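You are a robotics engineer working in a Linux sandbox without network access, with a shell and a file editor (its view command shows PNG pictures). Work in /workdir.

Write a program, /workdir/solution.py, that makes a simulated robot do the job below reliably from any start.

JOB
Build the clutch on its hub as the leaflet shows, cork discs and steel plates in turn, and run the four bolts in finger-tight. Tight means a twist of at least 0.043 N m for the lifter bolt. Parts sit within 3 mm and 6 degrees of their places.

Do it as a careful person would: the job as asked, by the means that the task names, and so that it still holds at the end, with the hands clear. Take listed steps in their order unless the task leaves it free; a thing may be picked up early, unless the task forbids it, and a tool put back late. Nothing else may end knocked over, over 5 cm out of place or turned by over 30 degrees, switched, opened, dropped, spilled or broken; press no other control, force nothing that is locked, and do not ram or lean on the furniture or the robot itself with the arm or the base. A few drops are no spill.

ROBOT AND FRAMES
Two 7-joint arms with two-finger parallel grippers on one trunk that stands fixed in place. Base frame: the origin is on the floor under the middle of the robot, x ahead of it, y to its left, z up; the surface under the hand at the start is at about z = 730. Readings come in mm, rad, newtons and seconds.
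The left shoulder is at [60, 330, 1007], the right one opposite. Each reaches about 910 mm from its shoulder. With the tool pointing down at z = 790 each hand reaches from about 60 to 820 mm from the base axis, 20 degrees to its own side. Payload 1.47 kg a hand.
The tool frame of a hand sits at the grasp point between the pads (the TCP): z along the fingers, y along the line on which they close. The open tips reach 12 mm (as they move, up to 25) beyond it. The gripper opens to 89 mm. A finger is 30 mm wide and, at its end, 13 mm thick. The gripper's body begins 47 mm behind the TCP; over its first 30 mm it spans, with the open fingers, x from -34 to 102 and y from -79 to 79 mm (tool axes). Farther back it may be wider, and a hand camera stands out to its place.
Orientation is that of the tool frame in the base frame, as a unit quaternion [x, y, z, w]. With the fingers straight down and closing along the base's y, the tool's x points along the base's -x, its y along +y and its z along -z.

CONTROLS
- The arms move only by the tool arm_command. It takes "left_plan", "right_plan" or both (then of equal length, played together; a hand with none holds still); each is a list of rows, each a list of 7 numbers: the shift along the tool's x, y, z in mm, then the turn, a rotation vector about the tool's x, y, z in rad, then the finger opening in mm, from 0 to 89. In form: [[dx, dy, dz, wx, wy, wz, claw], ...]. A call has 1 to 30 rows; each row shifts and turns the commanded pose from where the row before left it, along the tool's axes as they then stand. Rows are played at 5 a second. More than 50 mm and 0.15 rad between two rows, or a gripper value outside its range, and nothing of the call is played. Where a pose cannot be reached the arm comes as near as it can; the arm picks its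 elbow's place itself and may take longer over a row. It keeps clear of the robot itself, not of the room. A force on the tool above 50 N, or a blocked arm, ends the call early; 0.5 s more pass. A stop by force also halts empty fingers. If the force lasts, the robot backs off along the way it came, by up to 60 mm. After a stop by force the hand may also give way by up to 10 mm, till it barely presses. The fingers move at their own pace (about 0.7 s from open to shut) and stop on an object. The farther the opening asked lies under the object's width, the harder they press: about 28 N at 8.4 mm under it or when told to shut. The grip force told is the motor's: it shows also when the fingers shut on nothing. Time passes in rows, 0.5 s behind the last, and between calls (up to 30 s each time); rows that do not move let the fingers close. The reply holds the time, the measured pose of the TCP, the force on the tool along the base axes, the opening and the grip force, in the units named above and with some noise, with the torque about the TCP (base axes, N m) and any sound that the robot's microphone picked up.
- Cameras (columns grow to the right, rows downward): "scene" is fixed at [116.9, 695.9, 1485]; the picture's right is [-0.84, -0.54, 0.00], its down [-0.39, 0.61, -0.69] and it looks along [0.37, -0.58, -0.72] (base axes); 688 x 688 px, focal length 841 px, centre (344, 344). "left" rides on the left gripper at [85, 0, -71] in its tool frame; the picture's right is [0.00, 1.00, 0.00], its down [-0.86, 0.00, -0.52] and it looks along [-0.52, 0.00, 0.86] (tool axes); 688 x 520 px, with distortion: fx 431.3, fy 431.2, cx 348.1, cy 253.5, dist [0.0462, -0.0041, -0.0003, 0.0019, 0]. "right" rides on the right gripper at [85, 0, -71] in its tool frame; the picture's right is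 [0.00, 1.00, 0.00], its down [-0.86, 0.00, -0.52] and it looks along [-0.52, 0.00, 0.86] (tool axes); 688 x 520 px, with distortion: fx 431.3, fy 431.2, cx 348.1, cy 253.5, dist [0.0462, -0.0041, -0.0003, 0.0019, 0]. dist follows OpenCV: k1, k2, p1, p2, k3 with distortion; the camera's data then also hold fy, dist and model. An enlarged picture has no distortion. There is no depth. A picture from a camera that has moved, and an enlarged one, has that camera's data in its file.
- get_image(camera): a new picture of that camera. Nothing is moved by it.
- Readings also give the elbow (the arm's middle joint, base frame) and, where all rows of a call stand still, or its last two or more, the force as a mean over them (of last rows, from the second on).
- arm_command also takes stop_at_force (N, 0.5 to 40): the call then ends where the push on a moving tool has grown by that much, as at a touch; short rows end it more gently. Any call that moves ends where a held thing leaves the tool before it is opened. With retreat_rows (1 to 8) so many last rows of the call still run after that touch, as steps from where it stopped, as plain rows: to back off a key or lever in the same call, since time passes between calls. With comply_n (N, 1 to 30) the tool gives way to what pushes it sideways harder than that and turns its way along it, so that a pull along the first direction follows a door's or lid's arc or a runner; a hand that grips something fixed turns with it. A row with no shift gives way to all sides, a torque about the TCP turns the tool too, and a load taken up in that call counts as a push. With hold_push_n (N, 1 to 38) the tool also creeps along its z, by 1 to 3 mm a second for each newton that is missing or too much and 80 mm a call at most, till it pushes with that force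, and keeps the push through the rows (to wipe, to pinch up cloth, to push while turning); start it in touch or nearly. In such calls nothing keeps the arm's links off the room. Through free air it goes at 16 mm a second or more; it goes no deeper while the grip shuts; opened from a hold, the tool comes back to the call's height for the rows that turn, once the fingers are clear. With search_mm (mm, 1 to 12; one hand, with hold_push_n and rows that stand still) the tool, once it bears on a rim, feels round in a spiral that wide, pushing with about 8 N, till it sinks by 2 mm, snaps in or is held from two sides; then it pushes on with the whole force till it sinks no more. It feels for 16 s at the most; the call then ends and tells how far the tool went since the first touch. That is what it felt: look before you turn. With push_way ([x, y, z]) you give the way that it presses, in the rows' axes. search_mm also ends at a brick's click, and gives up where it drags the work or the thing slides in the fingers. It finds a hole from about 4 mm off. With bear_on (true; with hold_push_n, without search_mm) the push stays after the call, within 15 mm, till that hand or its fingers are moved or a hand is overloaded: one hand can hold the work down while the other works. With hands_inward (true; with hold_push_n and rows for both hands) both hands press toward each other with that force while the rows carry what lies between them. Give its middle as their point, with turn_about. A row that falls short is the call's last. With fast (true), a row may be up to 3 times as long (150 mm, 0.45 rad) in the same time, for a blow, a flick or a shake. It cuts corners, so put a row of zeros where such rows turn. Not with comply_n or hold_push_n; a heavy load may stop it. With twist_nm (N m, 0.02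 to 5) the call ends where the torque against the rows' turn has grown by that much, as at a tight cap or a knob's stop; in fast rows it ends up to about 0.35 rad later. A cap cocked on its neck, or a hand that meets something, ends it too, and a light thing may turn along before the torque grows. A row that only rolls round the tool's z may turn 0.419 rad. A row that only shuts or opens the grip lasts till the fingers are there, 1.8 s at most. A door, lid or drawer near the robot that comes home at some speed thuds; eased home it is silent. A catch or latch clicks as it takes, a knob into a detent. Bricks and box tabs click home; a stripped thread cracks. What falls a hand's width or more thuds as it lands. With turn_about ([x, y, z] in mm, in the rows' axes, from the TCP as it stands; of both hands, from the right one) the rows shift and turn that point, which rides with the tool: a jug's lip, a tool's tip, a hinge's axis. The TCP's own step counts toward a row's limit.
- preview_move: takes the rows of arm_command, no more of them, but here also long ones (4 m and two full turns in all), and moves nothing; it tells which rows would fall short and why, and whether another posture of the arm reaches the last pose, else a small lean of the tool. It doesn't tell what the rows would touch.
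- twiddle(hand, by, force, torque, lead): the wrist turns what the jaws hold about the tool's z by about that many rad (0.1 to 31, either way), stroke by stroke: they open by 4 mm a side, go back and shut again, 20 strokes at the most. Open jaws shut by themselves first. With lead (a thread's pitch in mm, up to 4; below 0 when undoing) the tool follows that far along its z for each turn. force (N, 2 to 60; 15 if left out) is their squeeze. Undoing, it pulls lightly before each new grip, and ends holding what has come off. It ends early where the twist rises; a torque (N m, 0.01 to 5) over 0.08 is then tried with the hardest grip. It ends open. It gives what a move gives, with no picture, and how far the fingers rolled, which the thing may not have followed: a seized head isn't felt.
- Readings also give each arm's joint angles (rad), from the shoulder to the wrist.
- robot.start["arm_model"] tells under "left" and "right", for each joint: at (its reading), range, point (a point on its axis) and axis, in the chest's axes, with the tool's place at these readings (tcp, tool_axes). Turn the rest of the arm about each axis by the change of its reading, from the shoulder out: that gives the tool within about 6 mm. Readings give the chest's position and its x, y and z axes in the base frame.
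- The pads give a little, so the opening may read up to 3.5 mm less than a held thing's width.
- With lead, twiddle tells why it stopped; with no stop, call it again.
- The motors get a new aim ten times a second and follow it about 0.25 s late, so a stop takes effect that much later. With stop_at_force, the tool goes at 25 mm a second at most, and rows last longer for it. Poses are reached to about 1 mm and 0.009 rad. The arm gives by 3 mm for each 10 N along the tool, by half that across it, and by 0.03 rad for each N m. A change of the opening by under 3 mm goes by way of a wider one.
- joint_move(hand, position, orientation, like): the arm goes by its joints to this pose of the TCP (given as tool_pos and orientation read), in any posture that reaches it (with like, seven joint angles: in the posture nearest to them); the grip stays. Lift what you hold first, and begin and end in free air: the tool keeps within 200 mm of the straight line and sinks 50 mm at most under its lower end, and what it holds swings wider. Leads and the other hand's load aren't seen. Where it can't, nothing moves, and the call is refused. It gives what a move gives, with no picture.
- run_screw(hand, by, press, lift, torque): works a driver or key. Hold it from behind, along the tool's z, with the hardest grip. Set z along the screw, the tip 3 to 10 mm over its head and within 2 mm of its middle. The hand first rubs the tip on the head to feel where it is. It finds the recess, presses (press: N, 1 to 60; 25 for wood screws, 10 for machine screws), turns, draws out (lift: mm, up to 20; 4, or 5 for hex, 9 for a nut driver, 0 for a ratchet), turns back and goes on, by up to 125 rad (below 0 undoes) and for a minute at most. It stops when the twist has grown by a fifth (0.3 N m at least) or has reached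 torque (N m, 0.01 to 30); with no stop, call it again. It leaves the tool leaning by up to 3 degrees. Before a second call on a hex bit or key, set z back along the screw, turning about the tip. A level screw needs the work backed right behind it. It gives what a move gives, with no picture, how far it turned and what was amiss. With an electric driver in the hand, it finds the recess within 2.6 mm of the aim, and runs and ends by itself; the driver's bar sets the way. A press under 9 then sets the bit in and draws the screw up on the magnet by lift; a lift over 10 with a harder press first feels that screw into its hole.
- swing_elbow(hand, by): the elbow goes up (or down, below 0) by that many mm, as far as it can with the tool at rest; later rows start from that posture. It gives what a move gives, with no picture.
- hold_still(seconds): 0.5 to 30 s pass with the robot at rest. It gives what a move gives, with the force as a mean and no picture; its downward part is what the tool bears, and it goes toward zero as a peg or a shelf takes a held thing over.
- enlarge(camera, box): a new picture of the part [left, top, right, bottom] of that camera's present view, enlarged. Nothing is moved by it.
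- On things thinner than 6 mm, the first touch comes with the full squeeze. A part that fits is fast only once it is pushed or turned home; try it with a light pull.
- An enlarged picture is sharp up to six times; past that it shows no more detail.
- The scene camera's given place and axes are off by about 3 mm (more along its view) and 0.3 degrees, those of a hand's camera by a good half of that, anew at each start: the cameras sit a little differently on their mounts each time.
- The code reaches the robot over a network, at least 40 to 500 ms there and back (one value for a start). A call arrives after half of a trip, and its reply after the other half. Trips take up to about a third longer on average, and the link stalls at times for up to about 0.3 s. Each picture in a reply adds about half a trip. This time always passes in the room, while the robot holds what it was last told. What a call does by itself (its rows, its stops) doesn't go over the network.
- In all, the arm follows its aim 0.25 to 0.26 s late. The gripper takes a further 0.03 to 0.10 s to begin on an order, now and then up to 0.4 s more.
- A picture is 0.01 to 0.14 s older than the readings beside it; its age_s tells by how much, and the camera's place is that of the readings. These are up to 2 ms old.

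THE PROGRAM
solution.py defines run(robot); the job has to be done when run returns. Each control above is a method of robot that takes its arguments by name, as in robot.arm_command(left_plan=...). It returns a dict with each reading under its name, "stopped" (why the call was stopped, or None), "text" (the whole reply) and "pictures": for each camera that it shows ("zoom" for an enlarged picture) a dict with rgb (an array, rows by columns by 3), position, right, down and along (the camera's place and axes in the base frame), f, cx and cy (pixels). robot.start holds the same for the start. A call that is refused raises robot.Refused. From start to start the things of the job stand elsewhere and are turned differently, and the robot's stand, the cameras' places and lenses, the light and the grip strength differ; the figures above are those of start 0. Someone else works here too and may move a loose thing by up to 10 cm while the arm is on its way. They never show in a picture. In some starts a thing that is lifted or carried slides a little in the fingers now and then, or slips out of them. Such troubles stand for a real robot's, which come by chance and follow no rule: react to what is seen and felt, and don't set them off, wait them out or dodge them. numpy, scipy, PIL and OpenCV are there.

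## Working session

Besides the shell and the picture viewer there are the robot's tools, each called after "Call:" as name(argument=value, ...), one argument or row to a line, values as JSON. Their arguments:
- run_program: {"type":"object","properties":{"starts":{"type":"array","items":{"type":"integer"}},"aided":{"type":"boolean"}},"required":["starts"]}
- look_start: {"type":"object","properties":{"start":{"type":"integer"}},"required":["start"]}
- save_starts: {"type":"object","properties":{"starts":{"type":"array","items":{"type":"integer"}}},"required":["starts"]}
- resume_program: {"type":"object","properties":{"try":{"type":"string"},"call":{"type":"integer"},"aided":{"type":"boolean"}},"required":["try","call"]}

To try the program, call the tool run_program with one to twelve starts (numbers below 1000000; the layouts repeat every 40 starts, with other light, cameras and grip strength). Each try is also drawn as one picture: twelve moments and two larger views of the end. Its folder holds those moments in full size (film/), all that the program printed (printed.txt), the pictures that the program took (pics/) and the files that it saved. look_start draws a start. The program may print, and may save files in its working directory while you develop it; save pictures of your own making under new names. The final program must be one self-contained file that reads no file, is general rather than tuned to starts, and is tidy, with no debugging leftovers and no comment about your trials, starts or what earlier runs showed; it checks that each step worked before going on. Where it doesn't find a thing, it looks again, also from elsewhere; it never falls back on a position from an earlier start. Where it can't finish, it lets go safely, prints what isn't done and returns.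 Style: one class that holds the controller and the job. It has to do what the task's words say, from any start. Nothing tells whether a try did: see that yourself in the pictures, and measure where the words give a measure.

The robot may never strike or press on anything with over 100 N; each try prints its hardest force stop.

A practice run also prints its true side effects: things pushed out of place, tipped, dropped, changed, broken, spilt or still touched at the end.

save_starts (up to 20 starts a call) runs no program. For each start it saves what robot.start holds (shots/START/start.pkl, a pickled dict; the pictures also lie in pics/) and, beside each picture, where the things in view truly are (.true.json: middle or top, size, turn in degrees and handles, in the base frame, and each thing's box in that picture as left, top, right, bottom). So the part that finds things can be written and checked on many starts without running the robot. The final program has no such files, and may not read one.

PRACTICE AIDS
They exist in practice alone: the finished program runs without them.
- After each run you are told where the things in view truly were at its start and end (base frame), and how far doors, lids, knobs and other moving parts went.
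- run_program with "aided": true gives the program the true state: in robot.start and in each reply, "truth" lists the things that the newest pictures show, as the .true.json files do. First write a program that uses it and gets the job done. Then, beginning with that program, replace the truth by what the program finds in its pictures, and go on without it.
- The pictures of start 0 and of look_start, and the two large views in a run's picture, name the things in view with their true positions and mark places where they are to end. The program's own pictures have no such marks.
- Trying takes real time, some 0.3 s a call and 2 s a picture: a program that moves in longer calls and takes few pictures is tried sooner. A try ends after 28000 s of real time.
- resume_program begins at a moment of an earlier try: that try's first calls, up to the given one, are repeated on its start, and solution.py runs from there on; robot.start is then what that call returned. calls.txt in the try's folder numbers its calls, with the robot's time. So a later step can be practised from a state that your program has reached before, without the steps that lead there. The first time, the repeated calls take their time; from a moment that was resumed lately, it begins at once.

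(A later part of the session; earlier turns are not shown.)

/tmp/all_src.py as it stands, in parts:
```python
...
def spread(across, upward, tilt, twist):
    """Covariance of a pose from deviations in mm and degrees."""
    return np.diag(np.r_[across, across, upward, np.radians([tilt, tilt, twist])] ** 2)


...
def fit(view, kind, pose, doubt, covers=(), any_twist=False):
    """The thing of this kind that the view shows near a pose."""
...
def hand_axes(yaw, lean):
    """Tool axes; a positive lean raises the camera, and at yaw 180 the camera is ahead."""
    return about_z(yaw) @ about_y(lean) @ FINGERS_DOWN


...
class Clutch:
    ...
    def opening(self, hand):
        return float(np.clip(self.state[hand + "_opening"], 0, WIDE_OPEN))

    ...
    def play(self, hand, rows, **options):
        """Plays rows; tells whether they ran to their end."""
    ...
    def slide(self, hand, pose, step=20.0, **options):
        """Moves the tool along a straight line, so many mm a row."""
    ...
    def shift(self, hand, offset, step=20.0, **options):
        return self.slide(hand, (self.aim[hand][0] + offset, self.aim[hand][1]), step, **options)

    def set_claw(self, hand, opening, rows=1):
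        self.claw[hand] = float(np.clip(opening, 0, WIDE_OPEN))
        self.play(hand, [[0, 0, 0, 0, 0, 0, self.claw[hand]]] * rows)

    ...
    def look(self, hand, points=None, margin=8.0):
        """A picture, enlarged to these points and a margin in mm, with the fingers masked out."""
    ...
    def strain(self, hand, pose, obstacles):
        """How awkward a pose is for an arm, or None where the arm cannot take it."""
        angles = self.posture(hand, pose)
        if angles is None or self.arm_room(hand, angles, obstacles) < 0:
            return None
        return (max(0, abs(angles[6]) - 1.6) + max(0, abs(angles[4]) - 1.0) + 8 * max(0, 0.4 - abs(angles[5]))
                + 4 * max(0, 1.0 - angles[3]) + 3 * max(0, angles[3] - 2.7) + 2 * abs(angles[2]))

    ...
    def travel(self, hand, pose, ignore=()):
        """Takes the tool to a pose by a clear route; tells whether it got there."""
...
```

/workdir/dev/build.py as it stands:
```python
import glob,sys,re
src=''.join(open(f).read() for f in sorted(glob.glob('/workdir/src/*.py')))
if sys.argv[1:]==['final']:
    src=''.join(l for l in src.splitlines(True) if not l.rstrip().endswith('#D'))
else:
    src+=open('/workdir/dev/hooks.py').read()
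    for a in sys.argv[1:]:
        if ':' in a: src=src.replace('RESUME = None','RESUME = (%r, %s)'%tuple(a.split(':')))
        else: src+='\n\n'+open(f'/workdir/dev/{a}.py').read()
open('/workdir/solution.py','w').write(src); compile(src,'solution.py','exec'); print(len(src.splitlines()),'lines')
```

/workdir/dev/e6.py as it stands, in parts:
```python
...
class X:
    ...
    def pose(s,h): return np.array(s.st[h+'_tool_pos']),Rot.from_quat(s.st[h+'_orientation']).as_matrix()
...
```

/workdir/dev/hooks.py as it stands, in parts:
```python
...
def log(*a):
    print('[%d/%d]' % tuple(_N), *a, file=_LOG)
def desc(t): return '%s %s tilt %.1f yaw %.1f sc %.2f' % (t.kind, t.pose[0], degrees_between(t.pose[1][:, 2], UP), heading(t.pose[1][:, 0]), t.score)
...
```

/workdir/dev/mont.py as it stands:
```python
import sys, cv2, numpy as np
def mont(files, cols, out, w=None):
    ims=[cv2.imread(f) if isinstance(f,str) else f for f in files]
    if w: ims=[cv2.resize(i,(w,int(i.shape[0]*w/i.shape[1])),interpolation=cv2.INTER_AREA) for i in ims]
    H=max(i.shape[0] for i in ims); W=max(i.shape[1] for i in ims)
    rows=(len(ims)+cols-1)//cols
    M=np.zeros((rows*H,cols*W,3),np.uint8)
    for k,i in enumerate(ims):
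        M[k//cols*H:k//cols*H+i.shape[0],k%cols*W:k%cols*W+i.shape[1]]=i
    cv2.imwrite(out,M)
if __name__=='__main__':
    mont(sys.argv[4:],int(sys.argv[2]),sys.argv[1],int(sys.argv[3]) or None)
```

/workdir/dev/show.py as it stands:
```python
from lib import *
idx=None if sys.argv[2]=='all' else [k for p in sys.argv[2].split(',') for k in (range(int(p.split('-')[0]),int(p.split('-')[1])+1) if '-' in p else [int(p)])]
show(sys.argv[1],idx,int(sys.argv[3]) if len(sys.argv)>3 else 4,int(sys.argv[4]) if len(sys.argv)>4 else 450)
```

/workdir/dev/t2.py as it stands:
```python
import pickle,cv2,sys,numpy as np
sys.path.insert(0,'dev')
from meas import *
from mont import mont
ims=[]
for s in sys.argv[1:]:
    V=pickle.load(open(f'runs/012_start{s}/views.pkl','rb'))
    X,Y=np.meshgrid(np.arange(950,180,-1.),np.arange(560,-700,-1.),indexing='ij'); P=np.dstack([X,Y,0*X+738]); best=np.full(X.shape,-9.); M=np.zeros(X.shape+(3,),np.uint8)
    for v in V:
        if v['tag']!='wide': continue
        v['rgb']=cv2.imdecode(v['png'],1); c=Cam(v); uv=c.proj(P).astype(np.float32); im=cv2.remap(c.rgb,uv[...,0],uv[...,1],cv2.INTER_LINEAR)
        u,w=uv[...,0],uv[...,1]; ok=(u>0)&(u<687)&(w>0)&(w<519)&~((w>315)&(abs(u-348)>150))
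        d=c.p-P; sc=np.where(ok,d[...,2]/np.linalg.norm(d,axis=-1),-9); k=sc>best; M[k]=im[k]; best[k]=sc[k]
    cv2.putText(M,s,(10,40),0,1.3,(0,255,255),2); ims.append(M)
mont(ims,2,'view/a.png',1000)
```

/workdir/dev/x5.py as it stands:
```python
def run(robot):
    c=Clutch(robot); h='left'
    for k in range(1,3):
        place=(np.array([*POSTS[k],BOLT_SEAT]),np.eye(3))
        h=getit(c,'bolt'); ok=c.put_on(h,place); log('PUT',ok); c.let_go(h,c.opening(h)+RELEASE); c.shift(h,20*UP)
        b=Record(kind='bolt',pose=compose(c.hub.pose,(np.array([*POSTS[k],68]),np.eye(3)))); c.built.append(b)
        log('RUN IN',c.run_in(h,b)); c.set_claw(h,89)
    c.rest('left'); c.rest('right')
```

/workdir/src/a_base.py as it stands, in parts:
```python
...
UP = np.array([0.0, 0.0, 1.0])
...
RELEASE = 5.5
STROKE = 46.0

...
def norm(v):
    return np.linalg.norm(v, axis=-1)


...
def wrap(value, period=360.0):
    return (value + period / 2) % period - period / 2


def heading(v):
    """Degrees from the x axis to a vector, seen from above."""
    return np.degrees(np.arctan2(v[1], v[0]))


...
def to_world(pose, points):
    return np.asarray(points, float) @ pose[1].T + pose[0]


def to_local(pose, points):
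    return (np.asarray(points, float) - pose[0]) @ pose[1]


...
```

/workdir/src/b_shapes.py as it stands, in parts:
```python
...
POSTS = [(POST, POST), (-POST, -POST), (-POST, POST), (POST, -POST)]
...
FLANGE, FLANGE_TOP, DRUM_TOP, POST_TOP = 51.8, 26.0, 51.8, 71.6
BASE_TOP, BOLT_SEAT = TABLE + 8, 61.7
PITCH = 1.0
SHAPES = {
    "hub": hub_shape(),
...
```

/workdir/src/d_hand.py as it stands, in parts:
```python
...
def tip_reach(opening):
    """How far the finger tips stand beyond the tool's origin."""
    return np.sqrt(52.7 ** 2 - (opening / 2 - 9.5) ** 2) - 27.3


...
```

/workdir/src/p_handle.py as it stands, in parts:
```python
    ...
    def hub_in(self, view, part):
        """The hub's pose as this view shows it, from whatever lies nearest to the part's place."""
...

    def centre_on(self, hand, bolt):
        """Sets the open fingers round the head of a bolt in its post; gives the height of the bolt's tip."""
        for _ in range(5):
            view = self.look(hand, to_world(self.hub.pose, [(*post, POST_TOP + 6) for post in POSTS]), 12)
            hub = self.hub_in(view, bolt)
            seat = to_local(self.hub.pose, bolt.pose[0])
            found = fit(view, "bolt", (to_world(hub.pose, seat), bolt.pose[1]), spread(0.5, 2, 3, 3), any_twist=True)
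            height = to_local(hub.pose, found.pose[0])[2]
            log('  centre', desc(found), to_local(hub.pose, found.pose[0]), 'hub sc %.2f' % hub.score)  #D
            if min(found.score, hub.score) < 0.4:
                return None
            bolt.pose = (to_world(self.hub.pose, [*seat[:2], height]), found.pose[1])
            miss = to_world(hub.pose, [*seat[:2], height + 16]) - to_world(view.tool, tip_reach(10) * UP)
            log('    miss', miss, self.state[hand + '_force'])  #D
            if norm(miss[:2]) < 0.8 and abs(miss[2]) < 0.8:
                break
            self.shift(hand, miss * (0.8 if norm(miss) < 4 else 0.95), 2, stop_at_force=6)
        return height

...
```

Call:
resume_program(
  try="037_start0",
  call=435,
)

```text
start 0: the program ran to its end; ended at 957 s after 137 calls; force stops 0; side effects: none; picture: runs/051_start0/film.png
truly, at the start (base frame, mm): cork clutch disc middle [474.0, 383.0, 744.0], turned 106.0 degrees; steel clutch plate middle [481.0, -411.0, 741.0], turned -176.0 degrees; cork clutch disc middle [396.0, 196.0, 744.0], turned 178.0 degrees; steel clutch plate middle [370.0, -107.0, 738.0], turned -40.0 degrees; cork clutch disc middle [597.0, 355.0, 741.0], turned -44.0 degrees; steel clutch plate middle [563.0, -309.0, 741.0], turned -100.0 degrees; cork clutch disc middle [503.0, 240.0, 744.0], turned -172.0 degrees; gold pressure plate middle [418.0, -262.0, 749.0], turned 74.0 degrees; blue coil spring middle [515.0, -84.0, 741.0], turned -16.0 degrees; blue coil spring middle [641.0, -110.0, 747.0], turned 123.0 degrees; blue coil spring middle [672.0, 117.0, 741.0], turned -106.0 degrees; blue coil spring middle [618.0, 57.0, 747.0], turned -165.0 degrees; star plate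 middle [493.0, 38.0, 743.0], turned 93.0 degrees; lifter bolt middle [718.0, -96.0, 741.0], turned 109.0 degrees; lifter bolt middle [332.0, 49.0, 741.0], turned 38.0 degrees; lifter bolt middle [709.0, -281.0, 741.0], turned 83.0 degrees
truly, at the end (base frame, mm): cork clutch disc middle [430.0, -25.0, 775.0], turned 0.0 degrees; steel clutch plate middle [430.0, -24.0, 773.0], turned -89.0 degrees; cork clutch disc middle [430.0, -25.0, 766.0], turned 91.0 degrees; steel clutch plate middle [429.0, -25.0, 778.0], turned -31.0 degrees; cork clutch disc middle [429.0, -26.0, 780.0], turned -90.0 degrees; steel clutch plate middle [430.0, -25.0, 769.0], turned -29.0 degrees; cork clutch disc middle [430.0, -25.0, 771.0], turned -151.0 degrees; gold pressure plate middle [430.0, -25.0, 788.0], turned 90.0 degrees; blue coil spring middle [445.0, -11.0, 795.0], turned -17.0 degrees; blue coil spring middle [416.0, -10.0, 795.0], turned 156.0 degrees; blue coil spring middle [445.0, -41.0, 795.0], turned -135.0 degrees; blue coil spring middle [416.0, -40.0, 795.0], turned 179.0 degrees; star plate middle [430.0, -25.0, 810.0], turned 90.0 degrees; lifter bolt middle [445.0, -10.0, 810.0], turned 51.0 degrees; lifter bolt middle [415.0, -10.0, 813.0], turned 113.0 degrees; lifter bolt middle [415.0, -40.0, 811.0], turned 155.0 degrees
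```

```bash
cd /workdir; grep -E "HEIGHT|STOP|PUT|RUN|SOUND|NO " runs/051_start0/log.txt | cut -c1-200
```

```text
[455/6] arm_command STOP stopped in row 8 (right hand): touch
[455/6] PUT True
[465/9] HEIGHT 67.59758056693829 hex -15.0 704.0 [0.5, -0.9, -0.5] [0.0, 0.0, 0.01]
[467/10] HEIGHT 67.34867540321488 hex -10.7 712.4 [-0.5, 0.1, -0.5] [-0.01, 0.01, -0.02]
[471/12] HEIGHT 67.31575854716107 hex 19.1 722.9 [0.4, -0.8, 0.0] [0.01, -0.01, 0.03]
[473/13] HEIGHT 67.1208515378338 hex 5.9 731.6 [0.3, 0.3, 0.7] [-0.01, -0.01, -0.02]
[475/14] HEIGHT 66.72732566213892 hex 3.1 740.6 [-0.2, 0.0, 0.2] [0.03, -0.01, -0.04]
[479/16] HEIGHT 66.51979699763456 hex -21.1 750.6 [0.4, 0.1, 0.2] [0.06, -0.02, -0.02]
[490/21] HEIGHT 65.82227470434134 hex 4.0 764.6 [-0.7, -0.5, 0.1] [-0.01, -0.01, 0.02]
[494/23] HEIGHT 66.20669852535661 hex -19.0 774.3 [0.5, 0.2, 0.7] [-0.02, 0.0, -0.01]
[498/25] HEIGHT 64.93529244023682 hex 4.3 784.3 [1.1, 0.1, -0.1] [-0.03, 0.03, 0.01]
[502/27] HEIGHT 64.59092268696622 hex 17.4 794.2 [-0.1, 0.0, -0.9] [0.02, 0.03, -0.03]
[504/28] HEIGHT 64.22860451827762 hex -8.6 803.3 [0.3, 0.0, -0.1] [-0.02, 0.0, 0.02]
[506/29] HEIGHT 64.1304288989985 hex 27.2 812.3 [0.6, -0.1, -0.2] [-0.01, -0.02, 0.02]
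[510/31] HEIGHT 63.83424707105178 hex -12.7 822.2 [0.1, 0.2, -0.9] [-0.02, 0.02, 0.01]
[514/33] HEIGHT 62.922725127797776 hex -18.5 832.1 [0.2, -0.6, 0.4] [0.01, -0.02, -0.01]
[516/33] RUN IN None
[536/39] arm_command STOP stopped in row 7 (right hand): touch
[537/39] arm_command STOP stopped in row 2 (right hand): it sank and bears again, or is held from two sides
[537/39] PUT True
[545/41] HEIGHT 68.05719326076144 hex 15.6 882.7 [0.1, 0.2, -0.5] [-0.02, 0.03, -0.02]
[547/42] HEIGHT 67.95404123760557 hex -15.9 891.6 [-0.2, 0.3, 0.0] [-0.03, 0.02, 0.01]
[551/44] HEIGHT 67.36065521240891 hex 12.1 901.9 [-0.2, 0.4, -0.5] [-0.02, -0.04, 0.02]
[553/45] HEIGHT 67.04495123399647 hex -16.7 910.9 [0.1, -0.8, 0.0] [0.01, 0.0, 0.01]
[555/46] HEIGHT 66.7078673078322 hex 21.6 919.6 [-0.5, -0.8, 1.0] [0.02, 0.02, 0.0]
[557/47] HEIGHT 66.06521599745247 hex -24.4 929.2 [0.6, 0.4, -0.4] [0.01, 0.0, -0.04]
[559/48] HEIGHT 65.44984714508269 hex -4.0 938.6 [-0.4, -0.2, 0.0] [-0.03, 0.01, 0.0]
[569/53] HEIGHT None hex 24.3 952.0 [0.2, 0.2, 0.2] [-0.02, -0.01, 0.02]
[570/53] RUN IN None
```

```bash
cd /workdir; grep -A60 "557/47" runs/051_start0/log.txt | cut -c1-200 | head -40;  grep -A16 "479/16. HEIGHT" runs/051_start0/log.txt | cut -c1-200; cd dev; python3 show.py 051 16-21,46-53 5 380
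```

```text
[557/47]   centre bolt [415.76 -10.08 803.89] tilt 0.5 yaw -84.4 sc 0.75 [-14.74  14.85  66.07] hub sc 0.55
[557/47]     miss [0.38 0.17 0.35] [0.6, 0.4, -0.4]
[557/47] HEIGHT 66.06521599745247 hex -24.4 929.2 [0.6, 0.4, -0.4] [0.01, 0.0, -0.04]
[559/48]   centre bolt [415.49 -10.05 803.32] tilt 0.4 yaw -64.0 sc 0.71 [-14.75  14.79  65.45] hub sc 0.48
[559/48]     miss [-0.14  0.47  0.3 ] [-0.4, -0.2, 0.0]
[559/48] HEIGHT 65.44984714508269 hex -4.0 938.6 [-0.4, -0.2, 0.0] [-0.03, 0.01, 0.0]
[561/49]   centre bolt [416.12 -10.9  803.11] tilt 0.8 yaw -36.6 sc 0.76 [-14.78  14.68  65.05] hub sc 0.49
[561/49]     miss [-0.14 -0.01  3.22] [-0.1, 0.5, -0.3]
[563/50]   centre bolt [414.8  -10.81 803.47] tilt 0.6 yaw -36.5 sc 0.74 [-14.83  14.95  65.44] hub sc 0.44
[563/50]     miss [ 0.32 -0.36 -1.29] [-0.4, 0.5, -0.6]
[565/51]   centre bolt [415.18 -10.24 803.28] tilt 0.4 yaw -36.7 sc 0.76 [-14.71  14.95  65.3 ] hub sc 0.48
[565/51]     miss [-0.36  0.95  0.08] [0.9, -0.6, -0.3]
[567/52]   centre bolt [416.33  -9.79 802.75] tilt 0.3 yaw -35.7 sc 0.74 [-14.61  14.68  64.88] hub sc 0.52
[567/52]     miss [0.41 0.49 1.45] [0.7, -0.6, -0.2]
[569/53]   centre bolt [415.3  -11.4  803.16] tilt 0.3 yaw -36.0 sc 0.72 [-14.78  14.82  65.07] hub sc 0.37
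[569/53] HEIGHT None hex 24.3 952.0 [0.2, 0.2, 0.2] [-0.02, -0.01, 0.02]
[570/53] RUN IN None
[571/53] travel right 1 [ 430. -317.  960.] [  2. -19.  -0. 137.  -0.  62.   2.]
[479/16] HEIGHT 66.51979699763456 hex -21.1 750.6 [0.4, 0.1, 0.2] [0.06, -0.02, -0.02]
[481/17]   centre bolt [416.04 -39.75 803.98] tilt 0.2 yaw -55.5 sc 0.65 [-14.72 -14.88  65.87] hub sc 0.71
[481/17]     miss [ 0.77  0.26 -0.02] [-0.1, 0.0, 0.1]
[483/18]   centre bolt [416.09 -40.41 804.37] tilt 0.2 yaw -55.9 sc 0.64 [-14.79 -14.91  66.14] hub sc 0.62
[483/18]     miss [ 0.72 -1.49  0.65] [-0.1, -0.4, 0.2]
[485/19]   centre bolt [415.25 -39.92 804.12] tilt 0.4 yaw -56.1 sc 0.73 [-14.85 -14.93  65.98] hub sc 0.71
[485/19]     miss [-0.81  0.83 -1.2 ] [-1.2, 0.2, 0.3]
[487/20]   centre bolt [414.24 -39.56 803.54] tilt 0.5 yaw -55.5 sc 0.70 [-14.84 -14.97  65.68] hub sc 0.73
[487/20]     miss [-0.99  0.72  0.3 ] [0.0, -0.2, 1.0]
[489/21]   centre bolt [414.97 -40.14 803.97] tilt 0.2 yaw -56.0 sc 0.66 [-14.78 -14.95  65.82] hub sc 0.71
[489/21]     miss [-0.12 -0.64  1.06] [-0.1, -0.4, 0.0]
[490/21] HEIGHT 65.82227470434134 hex 4.0 764.6 [-0.7, -0.5, 0.1] [-0.01, -0.01, 0.02]
[492/22]   centre bolt [415.45 -40.63 804.14] tilt 0.4 yaw -79.5 sc 0.68 [-14.83 -14.9   66.06] hub sc 0.61
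[492/22]     miss [ 0.92 -0.52  1.36] [1.0, 0.2, -0.6]
[494/23]   centre bolt [415.84 -39.55 804.24] tilt 0.5 yaw -79.0 sc 0.68 [-14.82 -14.84  66.21] hub sc 0.63
[494/23]     miss [ 0.19  0.75 -0.18] [0.5, 0.2, 0.7]
[494/23] HEIGHT 66.20669852535661 hex -19.0 774.3 [0.5, 0.2, 0.7] [-0.02, 0.0, -0.01]
```

View /workdir/view/a.png

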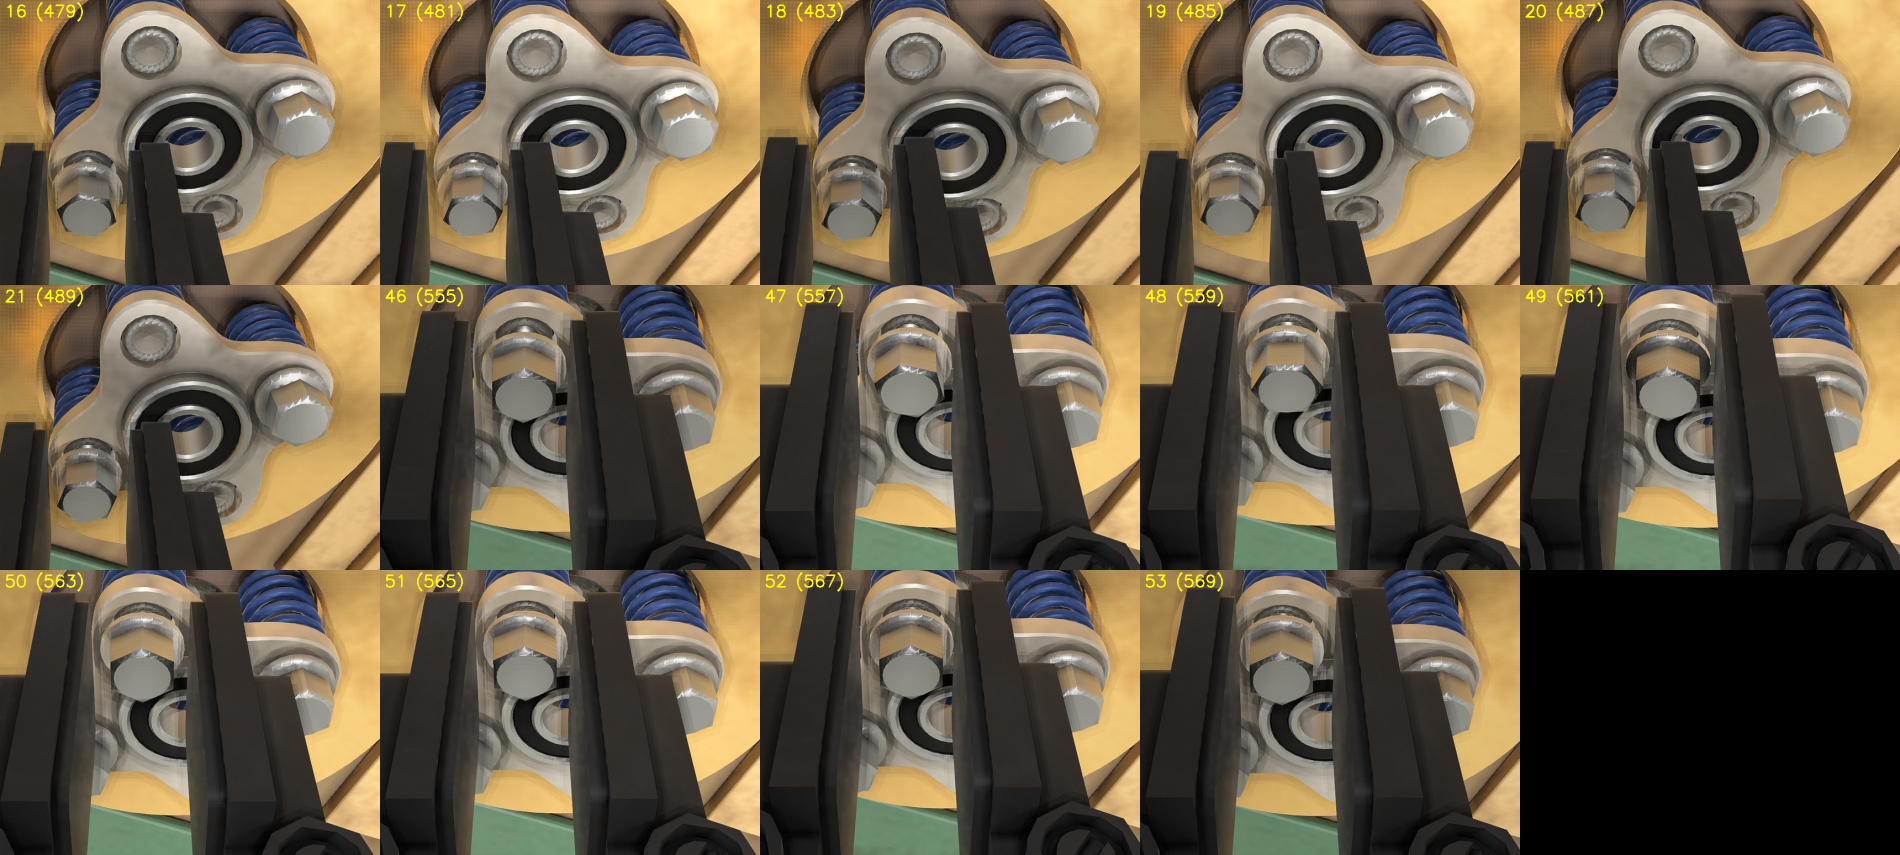

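```bash
cd /workdir; python3 - <<'E'
p='src/p_handle.py'; s=open(p).read()
a=s.index('    def centre_on(')
s=s[:a]+'''    # ------------------------------------------------------------------ bolts

    def height_of(self, thing):
        return to_local(self.hub.pose, thing.pose[0])[2]

    def see_bolt(self, hand, bolt):
        """Measures a bolt in its post; gives the way from the finger tips to their place on its head, or None."""
        view = self.look(hand, to_world(self.hub.pose, [(*post, POST_TOP + 6) for post in POSTS]), 12)
        hub = self.hub_in(view, bolt)
        seat = to_local(self.hub.pose, bolt.pose[0])
        found = fit(view, "bolt", (to_world(hub.pose, seat), bolt.pose[1]), spread(0.5, 2, 3, 3), any_twist=True)
        seat[2] = to_local(hub.pose, found.pose[0])[2]
        log('  bolt', desc(found), to_local(hub.pose, found.pose[0]), 'hub sc %.2f' % hub.score)  #D
        if min(found.score, hub.score) < 0.4:
            return None
        bolt.pose = (to_world(self.hub.pose, seat), found.pose[1])
        return to_world(hub.pose, seat + 16.3 * UP) - to_world(view.tool, tip_reach(10) * UP)

    def strokes(self, hand, offset):
        """Moves by an offset and gives a bolt's head three strokes; tells whether they met no twist."""
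        shut, free, half = 5.0, self.claw[hand], np.radians(STROKE / 2)
        stroke = [(0, 0, shut), (0, half, shut), (0, half, shut), (0, 0, shut),
                  (0, 0, free), (0, -half, free), (0, -half, free), (PITCH / 6, 0, free)]
        rows = [[0, 0, down, 0, 0, roll, claw] for down, roll, claw in stroke]
        return self.play(hand, [[*offset @ self.aim[hand][1], 0, 0, 0, free]] + 3 * rows, twist_nm=0.08)

    def run_in(self, hand, bolt):
        """Turns a bolt with the fingers until it is down on its post and tight; tells whether it is.

        The fingers clear the other heads only while they close along a side of the square of posts.
        """
        self.set_claw(hand, 15)
        obstacles, over = self.obstacles(hand), bolt.pose[0] + (tip_reach(10) + 26) * UP
        poses = [(over, self.hub.pose[1] @ hand_axes(side + STROKE / 2, 0)) for side in range(0, 360, 90)]
        poses = [pose for pose in poses if (self.hub.pose[0] - over) @ pose[1][:, 0] > 0
                 and self.strain(hand, pose, obstacles) is not None]
        poses.sort(key=lambda pose: self.strain(hand, pose, obstacles))
        start = next((pose for pose in poses if self.travel(hand, pose)), None)
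        if start is None:
            return False
        n = 0
        for _ in range(24):
            miss = self.see_bolt(hand, bolt)
            if miss is None:
                break
            log('HEIGHT %.1f' % self.height_of(bolt), 'hex %.1f' % wrap(heading(bolt.pose[1][:, 0]), 60), miss, self.state['t'], self.state[hand + '_force'], self.state[hand + '_torque'])  #D
            if norm(miss) > 2.5:
                self.shift(hand, miss * 0.9, 2, stop_at_force=6)
            elif not self.strokes(hand, 0.4 * miss):
                log('rolled', heading(self.aim[hand][1][:, 0]) - heading(start[1][:, 0]), self.opening(hand), self.state[hand + '_torque'])  #D
                self.set_claw(hand, 15)
                self.slide(hand, (self.aim[hand][0], start[1]))
                n += 1
                if n >= 3:
                    break
        self.shift(hand, 25 * UP)
'''
open(p,'w').write(s)
E
python3 dev/build.py x3 x5 037_start0:435
```

```text
1334 lines
```

Call:
resume_program(
  try="037_start0",
  call=435,
)

```text
start 0: the program ran to its end; ended at 1013 s after 146 calls; force stops 0; side effects: none; picture: runs/052_start0/film.png
truly, at the start (base frame, mm): cork clutch disc middle [474.0, 383.0, 744.0], turned 106.0 degrees; steel clutch plate middle [481.0, -411.0, 741.0], turned -176.0 degrees; cork clutch disc middle [396.0, 196.0, 744.0], turned 178.0 degrees; steel clutch plate middle [370.0, -107.0, 738.0], turned -40.0 degrees; cork clutch disc middle [597.0, 355.0, 741.0], turned -44.0 degrees; steel clutch plate middle [563.0, -309.0, 741.0], turned -100.0 degrees; cork clutch disc middle [503.0, 240.0, 744.0], turned -172.0 degrees; gold pressure plate middle [418.0, -262.0, 749.0], turned 74.0 degrees; blue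 coil spring middle [515.0, -84.0, 741.0], turned -16.0 degrees; blue coil spring middle [641.0, -110.0, 747.0], turned 123.0 degrees; blue coil spring middle [672.0, 117.0, 741.0], turned -106.0 degrees; blue coil spring middle [618.0, 57.0, 747.0], turned -165.0 degrees; star plate middle [493.0, 38.0, 743.0], turned 93.0 degrees; lifter bolt middle [718.0, -96.0, 741.0], turned 109.0 degrees; lifter bolt middle [332.0, 49.0, 741.0], turned 38.0 degrees; lifter bolt middle [709.0, -281.0, 741.0], turned 83.0 degrees
truly, at the end (base frame, mm): cork clutch disc middle [430.0, -25.0, 775.0], turned 0.0 degrees; steel clutch plate middle [430.0, -24.0, 773.0], turned -89.0 degrees; cork clutch disc middle [430.0, -25.0, 766.0], turned 91.0 degrees; steel clutch plate middle [429.0, -25.0, 778.0], turned -31.0 degrees; cork clutch disc middle [429.0, -26.0, 780.0], turned -90.0 degrees; steel clutch plate middle [430.0, -25.0, 769.0], turned -29.0 degrees; cork clutch disc middle [430.0, -25.0, 771.0], turned -151.0 degrees; gold pressure plate middle [430.0, -25.0, 788.0], turned 90.0 degrees; blue coil spring middle [445.0, -11.0, 795.0], turned -17.0 degrees; blue coil spring middle [416.0, -10.0, 795.0], turned 156.0 degrees; blue coil spring middle [445.0, -41.0, 795.0], turned -135.0 degrees; blue coil spring middle [416.0, -40.0, 795.0], turned 179.0 degrees; star plate middle [430.0, -25.0, 810.0], turned 90.0 degrees; lifter bolt middle [445.0, -10.0, 810.0], turned 51.0 degrees; lifter bolt middle [415.0, -10.0, 810.0], turned 85.0 degrees; lifter bolt middle [415.0, -40.0, 810.0], turned 6.0 degrees
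```

```bash
cd /workdir; grep -E "HEIGHT|STOP|PUT|RUN|SOUND|NO |rolled" runs/052_start0/log.txt | cut -c1-200
```

```text
[455/6] arm_command STOP stopped in row 8 (right hand): touch
[455/6] PUT True
[461/7] HEIGHT 67.9 hex -0.3 [ 0.08  0.42 -9.76] 700.0 [-0.3, 0.2, -0.8] [-0.01, -0.02, -0.02]
[463/8] HEIGHT 68.6 hex 0.1 [ 2.08 -0.27 -2.8 ] 701.9 [-0.8, 0.3, 0.4] [0.02, 0.0, 0.02]
[465/9] HEIGHT 68.1 hex 0.0 [-1.34 -0.13  1.05] 703.2 [0.8, 0.6, 0.0] [-0.03, -0.01, 0.03]
[467/10] HEIGHT 67.8 hex -10.2 [-0.52  1.39  1.36] 710.5 [-0.3, 0.2, 0.0] [-0.01, -0.01, -0.02]
[469/11] HEIGHT 67.4 hex -23.9 [-0.48 -0.69  1.6 ] 718.0 [0.4, 0.4, 0.1] [0.02, -0.02, -0.02]
[471/12] HEIGHT 67.1 hex 17.9 [-0.14  0.11  0.73] 725.6 [0.6, 0.3, 0.0] [0.03, 0.02, 0.04]
[473/13] HEIGHT 66.8 hex -2.3 [-0.52 -0.6   0.92] 733.4 [-1.1, 0.2, -0.1] [-0.01, 0.01, 0.02]
[475/14] HEIGHT 66.2 hex -19.4 [-0.3   0.15  0.53] 741.3 [-0.8, 1.2, -0.3] [0.0, 0.0, -0.02]
[477/15] HEIGHT 66.7 hex 18.7 [-0.05 -0.2   1.19] 748.8 [-0.1, 0.0, 0.1] [0.04, 0.0, -0.01]
[479/16] HEIGHT 66.2 hex 19.9 [-0.34 -0.47  0.64] 755.7 [0.2, -0.4, 0.5] [-0.01, -0.03, 0.0]
[481/17] HEIGHT 65.4 hex -7.2 [0.63 0.09 0.36] 763.4 [-0.3, 0.6, -0.1] [-0.02, -0.03, 0.02]
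[483/18] HEIGHT 65.7 hex -10.3 [-0.09 -0.03  2.08] 771.0 [0.1, 0.1, -0.5] [0.02, 0.05, -0.03]
[485/19] HEIGHT 64.4 hex -24.0 [-0.33  0.47 -0.26] 778.6 [0.2, -0.5, -0.2] [0.05, 0.01, -0.01]
[487/20] HEIGHT 64.3 hex 7.4 [0.4  1.12 0.48] 786.0 [0.4, 0.6, -0.6] [-0.01, -0.04, 0.0]
[489/21] HEIGHT 63.8 hex 2.1 [ 0.36 -0.59  0.89] 793.6 [0.3, 0.3, 0.1] [0.01, 0.0, -0.01]
[491/22] HEIGHT 63.6 hex -22.1 [-0.34  0.2  -0.33] 801.5 [1.0, -0.3, 0.2] [0.03, -0.03, -0.02]
[493/23] HEIGHT 63.2 hex -23.5 [ 0.01 -0.52  0.06] 808.9 [-0.4, -0.2, 0.1] [0.01, -0.02, -0.01]
[495/24] HEIGHT 62.0 hex 5.3 [-0.46  0.2   1.36] 816.6 [0.2, -0.5, -0.4] [-0.01, 0.03, 0.04]
[497/25] HEIGHT 62.2 hex -7.2 [-0.13 -0.03  0.46] 824.3 [-0.4, 0.7, -0.4] [0.01, 0.01, -0.03]
[498/25] arm_command STOP stopped in row 12 (right hand): the torque grew by the amount asked
[498/25] rolled -2.63694984658936 11.2 [0.0, 0.03, 0.03]
[501/26] HEIGHT 62.8 hex -24.7 [ 0.22 -0.39 -0.62] 830.1 [-0.8, -0.5, 1.1] [-0.03, -0.01, 0.0]
[502/26] arm_command STOP stopped in row 4 (right hand): the torque grew by the amount asked
[502/26] rolled -1.556777105022448 11.0 [0.0, 0.0, -0.03]
[505/27] HEIGHT 62.3 hex -24.5 [-0.01 -0.35 -1.45] 833.6 [-0.4, 0.5, 0.3] [0.0, 0.01, 0.0]
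[506/27] arm_command STOP stopped in row 4 (right hand): the torque grew by the amount asked
[506/27] rolled -3.049663205218067 11.5 [0.01, 0.0, 0.02]
[509/27] RUN IN None
[527/32] arm_command STOP stopped in row 10 (right hand): touch
[527/32] PUT True
[533/33] HEIGHT 67.6 hex 14.8 [ 0.11  0.72 -9.42] 870.4 [0.2, 0.1, -0.7] [-0.03, -0.02, 0.0]
[535/34] HEIGHT 67.8 hex 14.7 [-0.32  0.3  -2.01] 872.3 [-0.1, -0.3, -0.5] [0.02, 0.01, 0.01]
[537/35] HEIGHT 67.7 hex 3.5 [-0.81 -0.72  0.49] 879.9 [0.5, 0.1, 0.0] [0.0, 0.03, -0.03]
[539/36] HEIGHT 67.4 hex -24.0 [-0.47  0.29 -0.19] 887.4 [0.8, -0.3, 0.6] [-0.03, 0.0, 0.03]
[541/37] HEIGHT 67.0 hex 23.3 [-0.77  0.32  0.45] 895.1 [-0.7, 0.1, 0.3] [0.02, 0.01, -0.03]
[543/38] HEIGHT 66.4 hex 9.4 [1.4  0.01 0.5 ] 902.9 [-0.2, -0.4, 0.2] [0.01, 0.0, 0.03]
[545/39] HEIGHT 66.4 hex -11.7 [-0.13 -0.91 -0.11] 910.4 [0.0, 0.7, -0.3] [0.0, 0.01, 0.01]
[547/40] HEIGHT 65.3 hex 22.2 [-0.58  0.07 -1.42] 917.9 [0.1, 0.3, 0.6] [-0.05, 0.04, -0.02]
[549/41] HEIGHT 65.1 hex 8.1 [0.32 1.38 0.42] 925.5 [0.1, 0.6, -0.1] [0.05, -0.03, 0.01]
[551/42] HEIGHT 65.6 hex 5.3 [-0.41 -1.34  2.44] 934.0 [0.6, -0.2, 0.0] [-0.02, 0.03, 0.0]
[553/43] HEIGHT 64.8 hex 5.2 [ 0.96  0.9  -0.91] 935.2 [0.1, -0.5, -0.8] [0.04, 0.02, 0.02]
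[555/44] HEIGHT 64.6 hex -23.8 [ 0.07  0.71 -1.34] 943.2 [-0.5, 0.6, 0.4] [-0.01, 0.01, 0.0]
[557/45] HEIGHT 64.3 hex 22.9 [-0.33  0.5   0.84] 950.9 [0.0, -0.8, 0.3] [0.0, 0.0, -0.01]
[559/46] HEIGHT 63.7 hex 19.3 [-0.12  1.33 -0.11] 958.6 [-0.7, -0.1, 0.5] [-0.01, 0.03, -0.04]
[561/47] HEIGHT 63.8 hex 5.9 [-0.29 -1.26  0.05] 966.3 [0.3, -0.7, 0.1] [0.01, -0.01, -0.01]
[563/48] HEIGHT 63.1 hex -25.0 [-0.03 -0.8   0.89] 973.7 [-0.5, 0.2, 0.3] [-0.01, -0.02, 0.02]
[565/49] HEIGHT 63.2 hex 20.7 [ 0.46 -0.21  0.79] 981.2 [0.5, -0.6, -0.1] [0.0, 0.0, 0.0]
[567/50] HEIGHT 62.2 hex 5.6 [-0.21  0.23 -0.66] 988.9 [-0.6, 0.6, -0.6] [0.02, 0.01, 0.02]
[568/50] arm_command STOP stopped in row 20 (right hand): the torque grew by the amount asked
[568/50] rolled -35.28773088004368 10.1 [-0.04, -0.02, 0.03]
[571/51] HEIGHT 61.8 hex 22.6 [ 1.3  -0.2   0.94] 998.8 [0.0, 0.1, -0.6] [0.03, 0.02, 0.0]
[572/51] arm_command STOP stopped in row 12 (right hand): the torque grew by the amount asked
[572/51] rolled -2.605481404799228 10.5 [-0.05, -0.01, 0.07]
[575/52] HEIGHT 61.7 hex -5.3 [0.91 0.94 0.62] 1004.8 [-0.2, 0.0, 0.3] [-0.02, 0.01, 0.01]
[576/52] arm_command STOP stopped in row 4 (right hand): the torque grew by the amount asked
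[576/52] rolled -7.128961988922635 10.7 [0.02, 0.03, 0.05]
[579/52] RUN IN None
```

```bash
cd /workdir; python3 - <<'E'
p='src/p_handle.py'; s=open(p).read()
a=s.index('    def strokes(')
s=s[:a]+'''    def strokes(self, hand, offset, rolls):
        """Moves by an offset and turns a bolt by strokes of so many rows; tells whether they met a twist."""
        start = (self.aim[hand][0] + offset, self.aim[hand][1])
        rows = [(0, 4), *[(ROLL, 4)] * rolls, (0, 4), (0, 15), *[(-ROLL, 15)] * rolls, (0, 15)]
        rows = [[0, 0, 0, 0, 0, np.radians(roll), claw] for roll, claw in rows] * (29 // len(rows))
        if self.play(hand, [[*offset @ start[1], 0, 0, 0, 15]] + rows, twist_nm=FINGER_TIGHT):
            return False
        met = "torque" in self.state["stopped"]
        self.set_claw(hand, 15)
        self.slide(hand, start)
        return met

    def run_in(self, hand, bolt):
        """Turns a bolt with the fingers until it is down on its post and tight; tells whether it is.

        Beside other bolts the fingers only have room while they close along a side of the square of posts.
        """
        crowded = any(other.kind == "bolt" and 10 < norm(other.pose[0] - bolt.pose[0]) < 36 for other in self.built)
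        rolls = 2 if crowded else 5
        self.set_claw(hand, 15)
        obstacles, over = self.obstacles(hand), bolt.pose[0] + (tip_reach(10) + 26) * UP
        poses = [(over, self.hub.pose[1] @ hand_axes(side + ROLL, 0)) for side in range(0, 360, 90)]
        poses = [pose for pose in poses if (self.hub.pose[0] - over) @ pose[1][:, 0] > 0
                 and self.strain(hand, pose, obstacles) is not None]
        poses.sort(key=lambda pose: self.strain(hand, pose, obstacles))
        if not any(self.travel(hand, pose) for pose in poses):
            return False
        met = tight = False
        for _ in range(36):
            before = heading(bolt.pose[1][:, 0])
            miss = self.see_bolt(hand, bolt)
            if miss is None:
                break
            log('HEIGHT %.1f' % self.height_of(bolt), 'hex %.1f' % wrap(heading(bolt.pose[1][:, 0]), 60), miss, self.state['t'])  #D
            tight = (met and abs(wrap(heading(bolt.pose[1][:, 0]) - before, 60)) < 4
                     and self.height_of(bolt) < BOLT_SEAT + 1.8)
            if tight:
                break
            if norm(miss) > 2.6:
                self.shift(hand, miss * 0.85, 2, stop_at_force=6)
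            met = norm(miss) <= 2.6 and self.strokes(hand, 0.4 * miss - rolls * 0.12 * UP, rolls)
        self.shift(hand, 25 * UP)
        return tight
'''
open(p,'w').write(s)
p='src/b_shapes.py'; s=open(p).read()
s=s.replace('\nPITCH = 1.0',''); open(p,'w').write(s)
p='src/a_base.py'; s=open(p).read()
s=s.replace('STROKE = 46.0','ROLL = 23.0\nFINGER_TIGHT = 0.1'); open(p,'w').write(s)
E
sed -i 's/range(1,3)/range(1,4)/' dev/x5.py
python3 dev/build.py x3 x5 037_start0:435
```

```text
1339 lines
```

Call:
resume_program(
  try="037_start0",
  call=435,
)

```text
start 0: the program ran to its end; ended at 1157 s after 208 calls; force stops 0; side effects: none; picture: runs/053_start0/film.png
truly, at the start (base frame, mm): cork clutch disc middle [474.0, 383.0, 744.0], turned 106.0 degrees; steel clutch plate middle [481.0, -411.0, 741.0], turned -176.0 degrees; cork clutch disc middle [396.0, 196.0, 744.0], turned 178.0 degrees; steel clutch plate middle [370.0, -107.0, 738.0], turned -40.0 degrees; cork clutch disc middle [597.0, 355.0, 741.0], turned -44.0 degrees; steel clutch plate middle [563.0, -309.0, 741.0], turned -100.0 degrees; cork clutch disc middle [503.0, 240.0, 744.0], turned -172.0 degrees; gold pressure plate middle [418.0, -262.0, 749.0], turned 74.0 degrees; blue coil spring middle [515.0, -84.0, 741.0], turned -16.0 degrees; blue coil spring middle [641.0, -110.0, 747.0], turned 123.0 degrees; blue coil spring middle [672.0, 117.0, 741.0], turned -106.0 degrees; blue coil spring middle [618.0, 57.0, 747.0], turned -165.0 degrees; star plate middle [493.0, 38.0, 743.0], turned 93.0 degrees; lifter bolt middle [718.0, -96.0, 741.0], turned 109.0 degrees; lifter bolt middle [332.0, 49.0, 741.0], turned 38.0 degrees; lifter bolt middle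 [709.0, -281.0, 741.0], turned 83.0 degrees
truly, at the end (base frame, mm): cork clutch disc middle [430.0, -25.0, 775.0], turned 0.0 degrees; steel clutch plate middle [430.0, -24.0, 773.0], turned -89.0 degrees; cork clutch disc middle [430.0, -25.0, 766.0], turned 91.0 degrees; steel clutch plate middle [429.0, -25.0, 778.0], turned -31.0 degrees; cork clutch disc middle [429.0, -26.0, 780.0], turned -90.0 degrees; steel clutch plate middle [430.0, -25.0, 769.0], turned -29.0 degrees; cork clutch disc middle [430.0, -25.0, 771.0], turned -151.0 degrees; gold pressure plate middle [430.0, -25.0, 788.0], turned 90.0 degrees; blue coil spring middle [445.0, -11.0, 795.0], turned -17.0 degrees; blue coil spring middle [415.0, -10.0, 795.0], turned 156.0 degrees; blue coil spring middle [445.0, -40.0, 795.0], turned -135.0 degrees; blue coil spring middle [416.0, -40.0, 795.0], turned 179.0 degrees; star plate middle [430.0, -24.0, 810.0], turned 91.0 degrees; lifter bolt middle [445.0, -40.0, 809.0], turned -79.0 degrees; lifter bolt middle [445.0, -10.0, 810.0], turned 51.0 degrees; lifter bolt middle [415.0, -10.0, 810.0], turned 91.0 degrees
```

```bash
cd /workdir; grep -E "HEIGHT|STOP|PUT|RUN|SOUND|NO |rolled" runs/053_start0/log.txt | cut -c1-100 | awk '!/HEIGHT 6[3-6]/'
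```

```text
[453/5] arm_command STOP stopped in row 11 (right hand): touch
[453/5] PUT True
[459/6] HEIGHT 68.0 hex -15.0 [ 0.04  0.25 -9.38] 700.0
[461/7] HEIGHT 68.0 hex -16.0 [ 1.82  0.11 -1.64] 701.7
[463/8] HEIGHT 67.3 hex -5.6 [-0.3   0.55 -0.93] 709.6
[477/15] HEIGHT 62.6 hex -30.0 [ 0.43  0.17 -0.01] 762.7
[479/16] HEIGHT 61.8 hex -28.7 [-0.18  0.4  -0.61] 770.5
[480/16] arm_command STOP stopped in row 6 (right hand): the torque grew by the amount asked
[483/17] HEIGHT 61.3 hex -21.4 [-1.72  0.79  0.25] 776.1
[484/17] arm_command STOP stopped in row 6 (right hand): the torque grew by the amount asked
[487/18] HEIGHT 62.7 hex -22.5 [ 1.6  -1.26  1.57] 781.9
[488/18] RUN IN True
[513/26] arm_command STOP stopped in row 9 (right hand): touch
[514/26] arm_command STOP stopped in row 2 (right hand): it sank and bears again, or is held from tw
[514/26] PUT True
[520/27] HEIGHT 68.2 hex -0.3 [ -0.33   0.93 -10.05] 828.5
[522/28] HEIGHT 68.3 hex -0.6 [-0.69  0.49 -0.81] 830.4
[524/29] HEIGHT 67.7 hex 22.3 [ 0.2   0.47 -1.02] 838.0
[526/30] HEIGHT 67.1 hex 8.0 [ 0.98 -0.61 -1.12] 845.7
[550/42] HEIGHT 62.5 hex -24.2 [ 0.61 -0.21 -0.55] 936.3
[552/43] HEIGHT 62.4 hex -28.4 [-0.1  -0.57  0.23] 943.8
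[554/44] HEIGHT 62.0 hex 0.6 [ 0.2   1.08 -1.29] 951.6
[555/44] arm_command STOP stopped in row 4 (right hand): the torque grew by the amount asked
[558/45] HEIGHT 62.0 hex 0.2 [-0.73 -0.97  0.19] 955.4
[559/45] RUN IN True
[580/52] arm_command STOP stopped in row 9 (right hand): touch
[580/52] PUT True
[586/53] HEIGHT 68.5 hex -29.1 [ 0.01  1.   -9.56] 986.8
[588/54] HEIGHT 68.7 hex -28.7 [ 0.54 -0.48 -0.45] 988.6
[590/55] HEIGHT 68.0 hex 4.9 [ 0.49 -0.85 -1.47] 996.0
[592/56] HEIGHT 67.2 hex -10.2 [-0.76  0.89 -1.29] 1003.6
[594/57] HEIGHT 67.3 hex -22.9 [ 0.62  0.39 -1.04] 1010.8
[618/69] HEIGHT 62.7 hex 6.1 [ 0.92 -0.56 -0.49] 1100.0
[620/70] HEIGHT 61.9 hex -7.1 [-0.1  -0.46 -0.47] 1107.9
[622/71] HEIGHT 61.8 hex -20.7 [ 0.28  0.76 -0.12] 1115.5
[624/72] HEIGHT 61.6 hex -23.2 [ 0.79 -0.2  -0.38] 1122.8
[626/73] HEIGHT 61.2 hex -21.7 [-0.47  0.66 -0.59] 1130.2
[628/74] HEIGHT 60.9 hex -24.1 [-0.55 -0.55  0.41] 1137.8
[629/74] arm_command STOP stopped in row 12 (right hand): the torque grew by the amount asked
[632/75] HEIGHT 61.2 hex 17.4 [-0.75  0.42  0.55] 1144.2
[633/75] arm_command STOP stopped in row 5 (right hand): the torque grew by the amount asked
[636/76] HEIGHT 61.1 hex 12.3 [ 0.31  0.49 -0.23] 1148.3
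[637/76] arm_command STOP stopped in row 5 (right hand): the torque grew by the amount asked
[640/77] HEIGHT 61.3 hex 10.6 [-0.21  0.52  0.76] 1152.3
[641/77] RUN IN True
```

```bash
cd /workdir; python3 dev/t2.py 2 20 22 23
```

```text
(no output)
```

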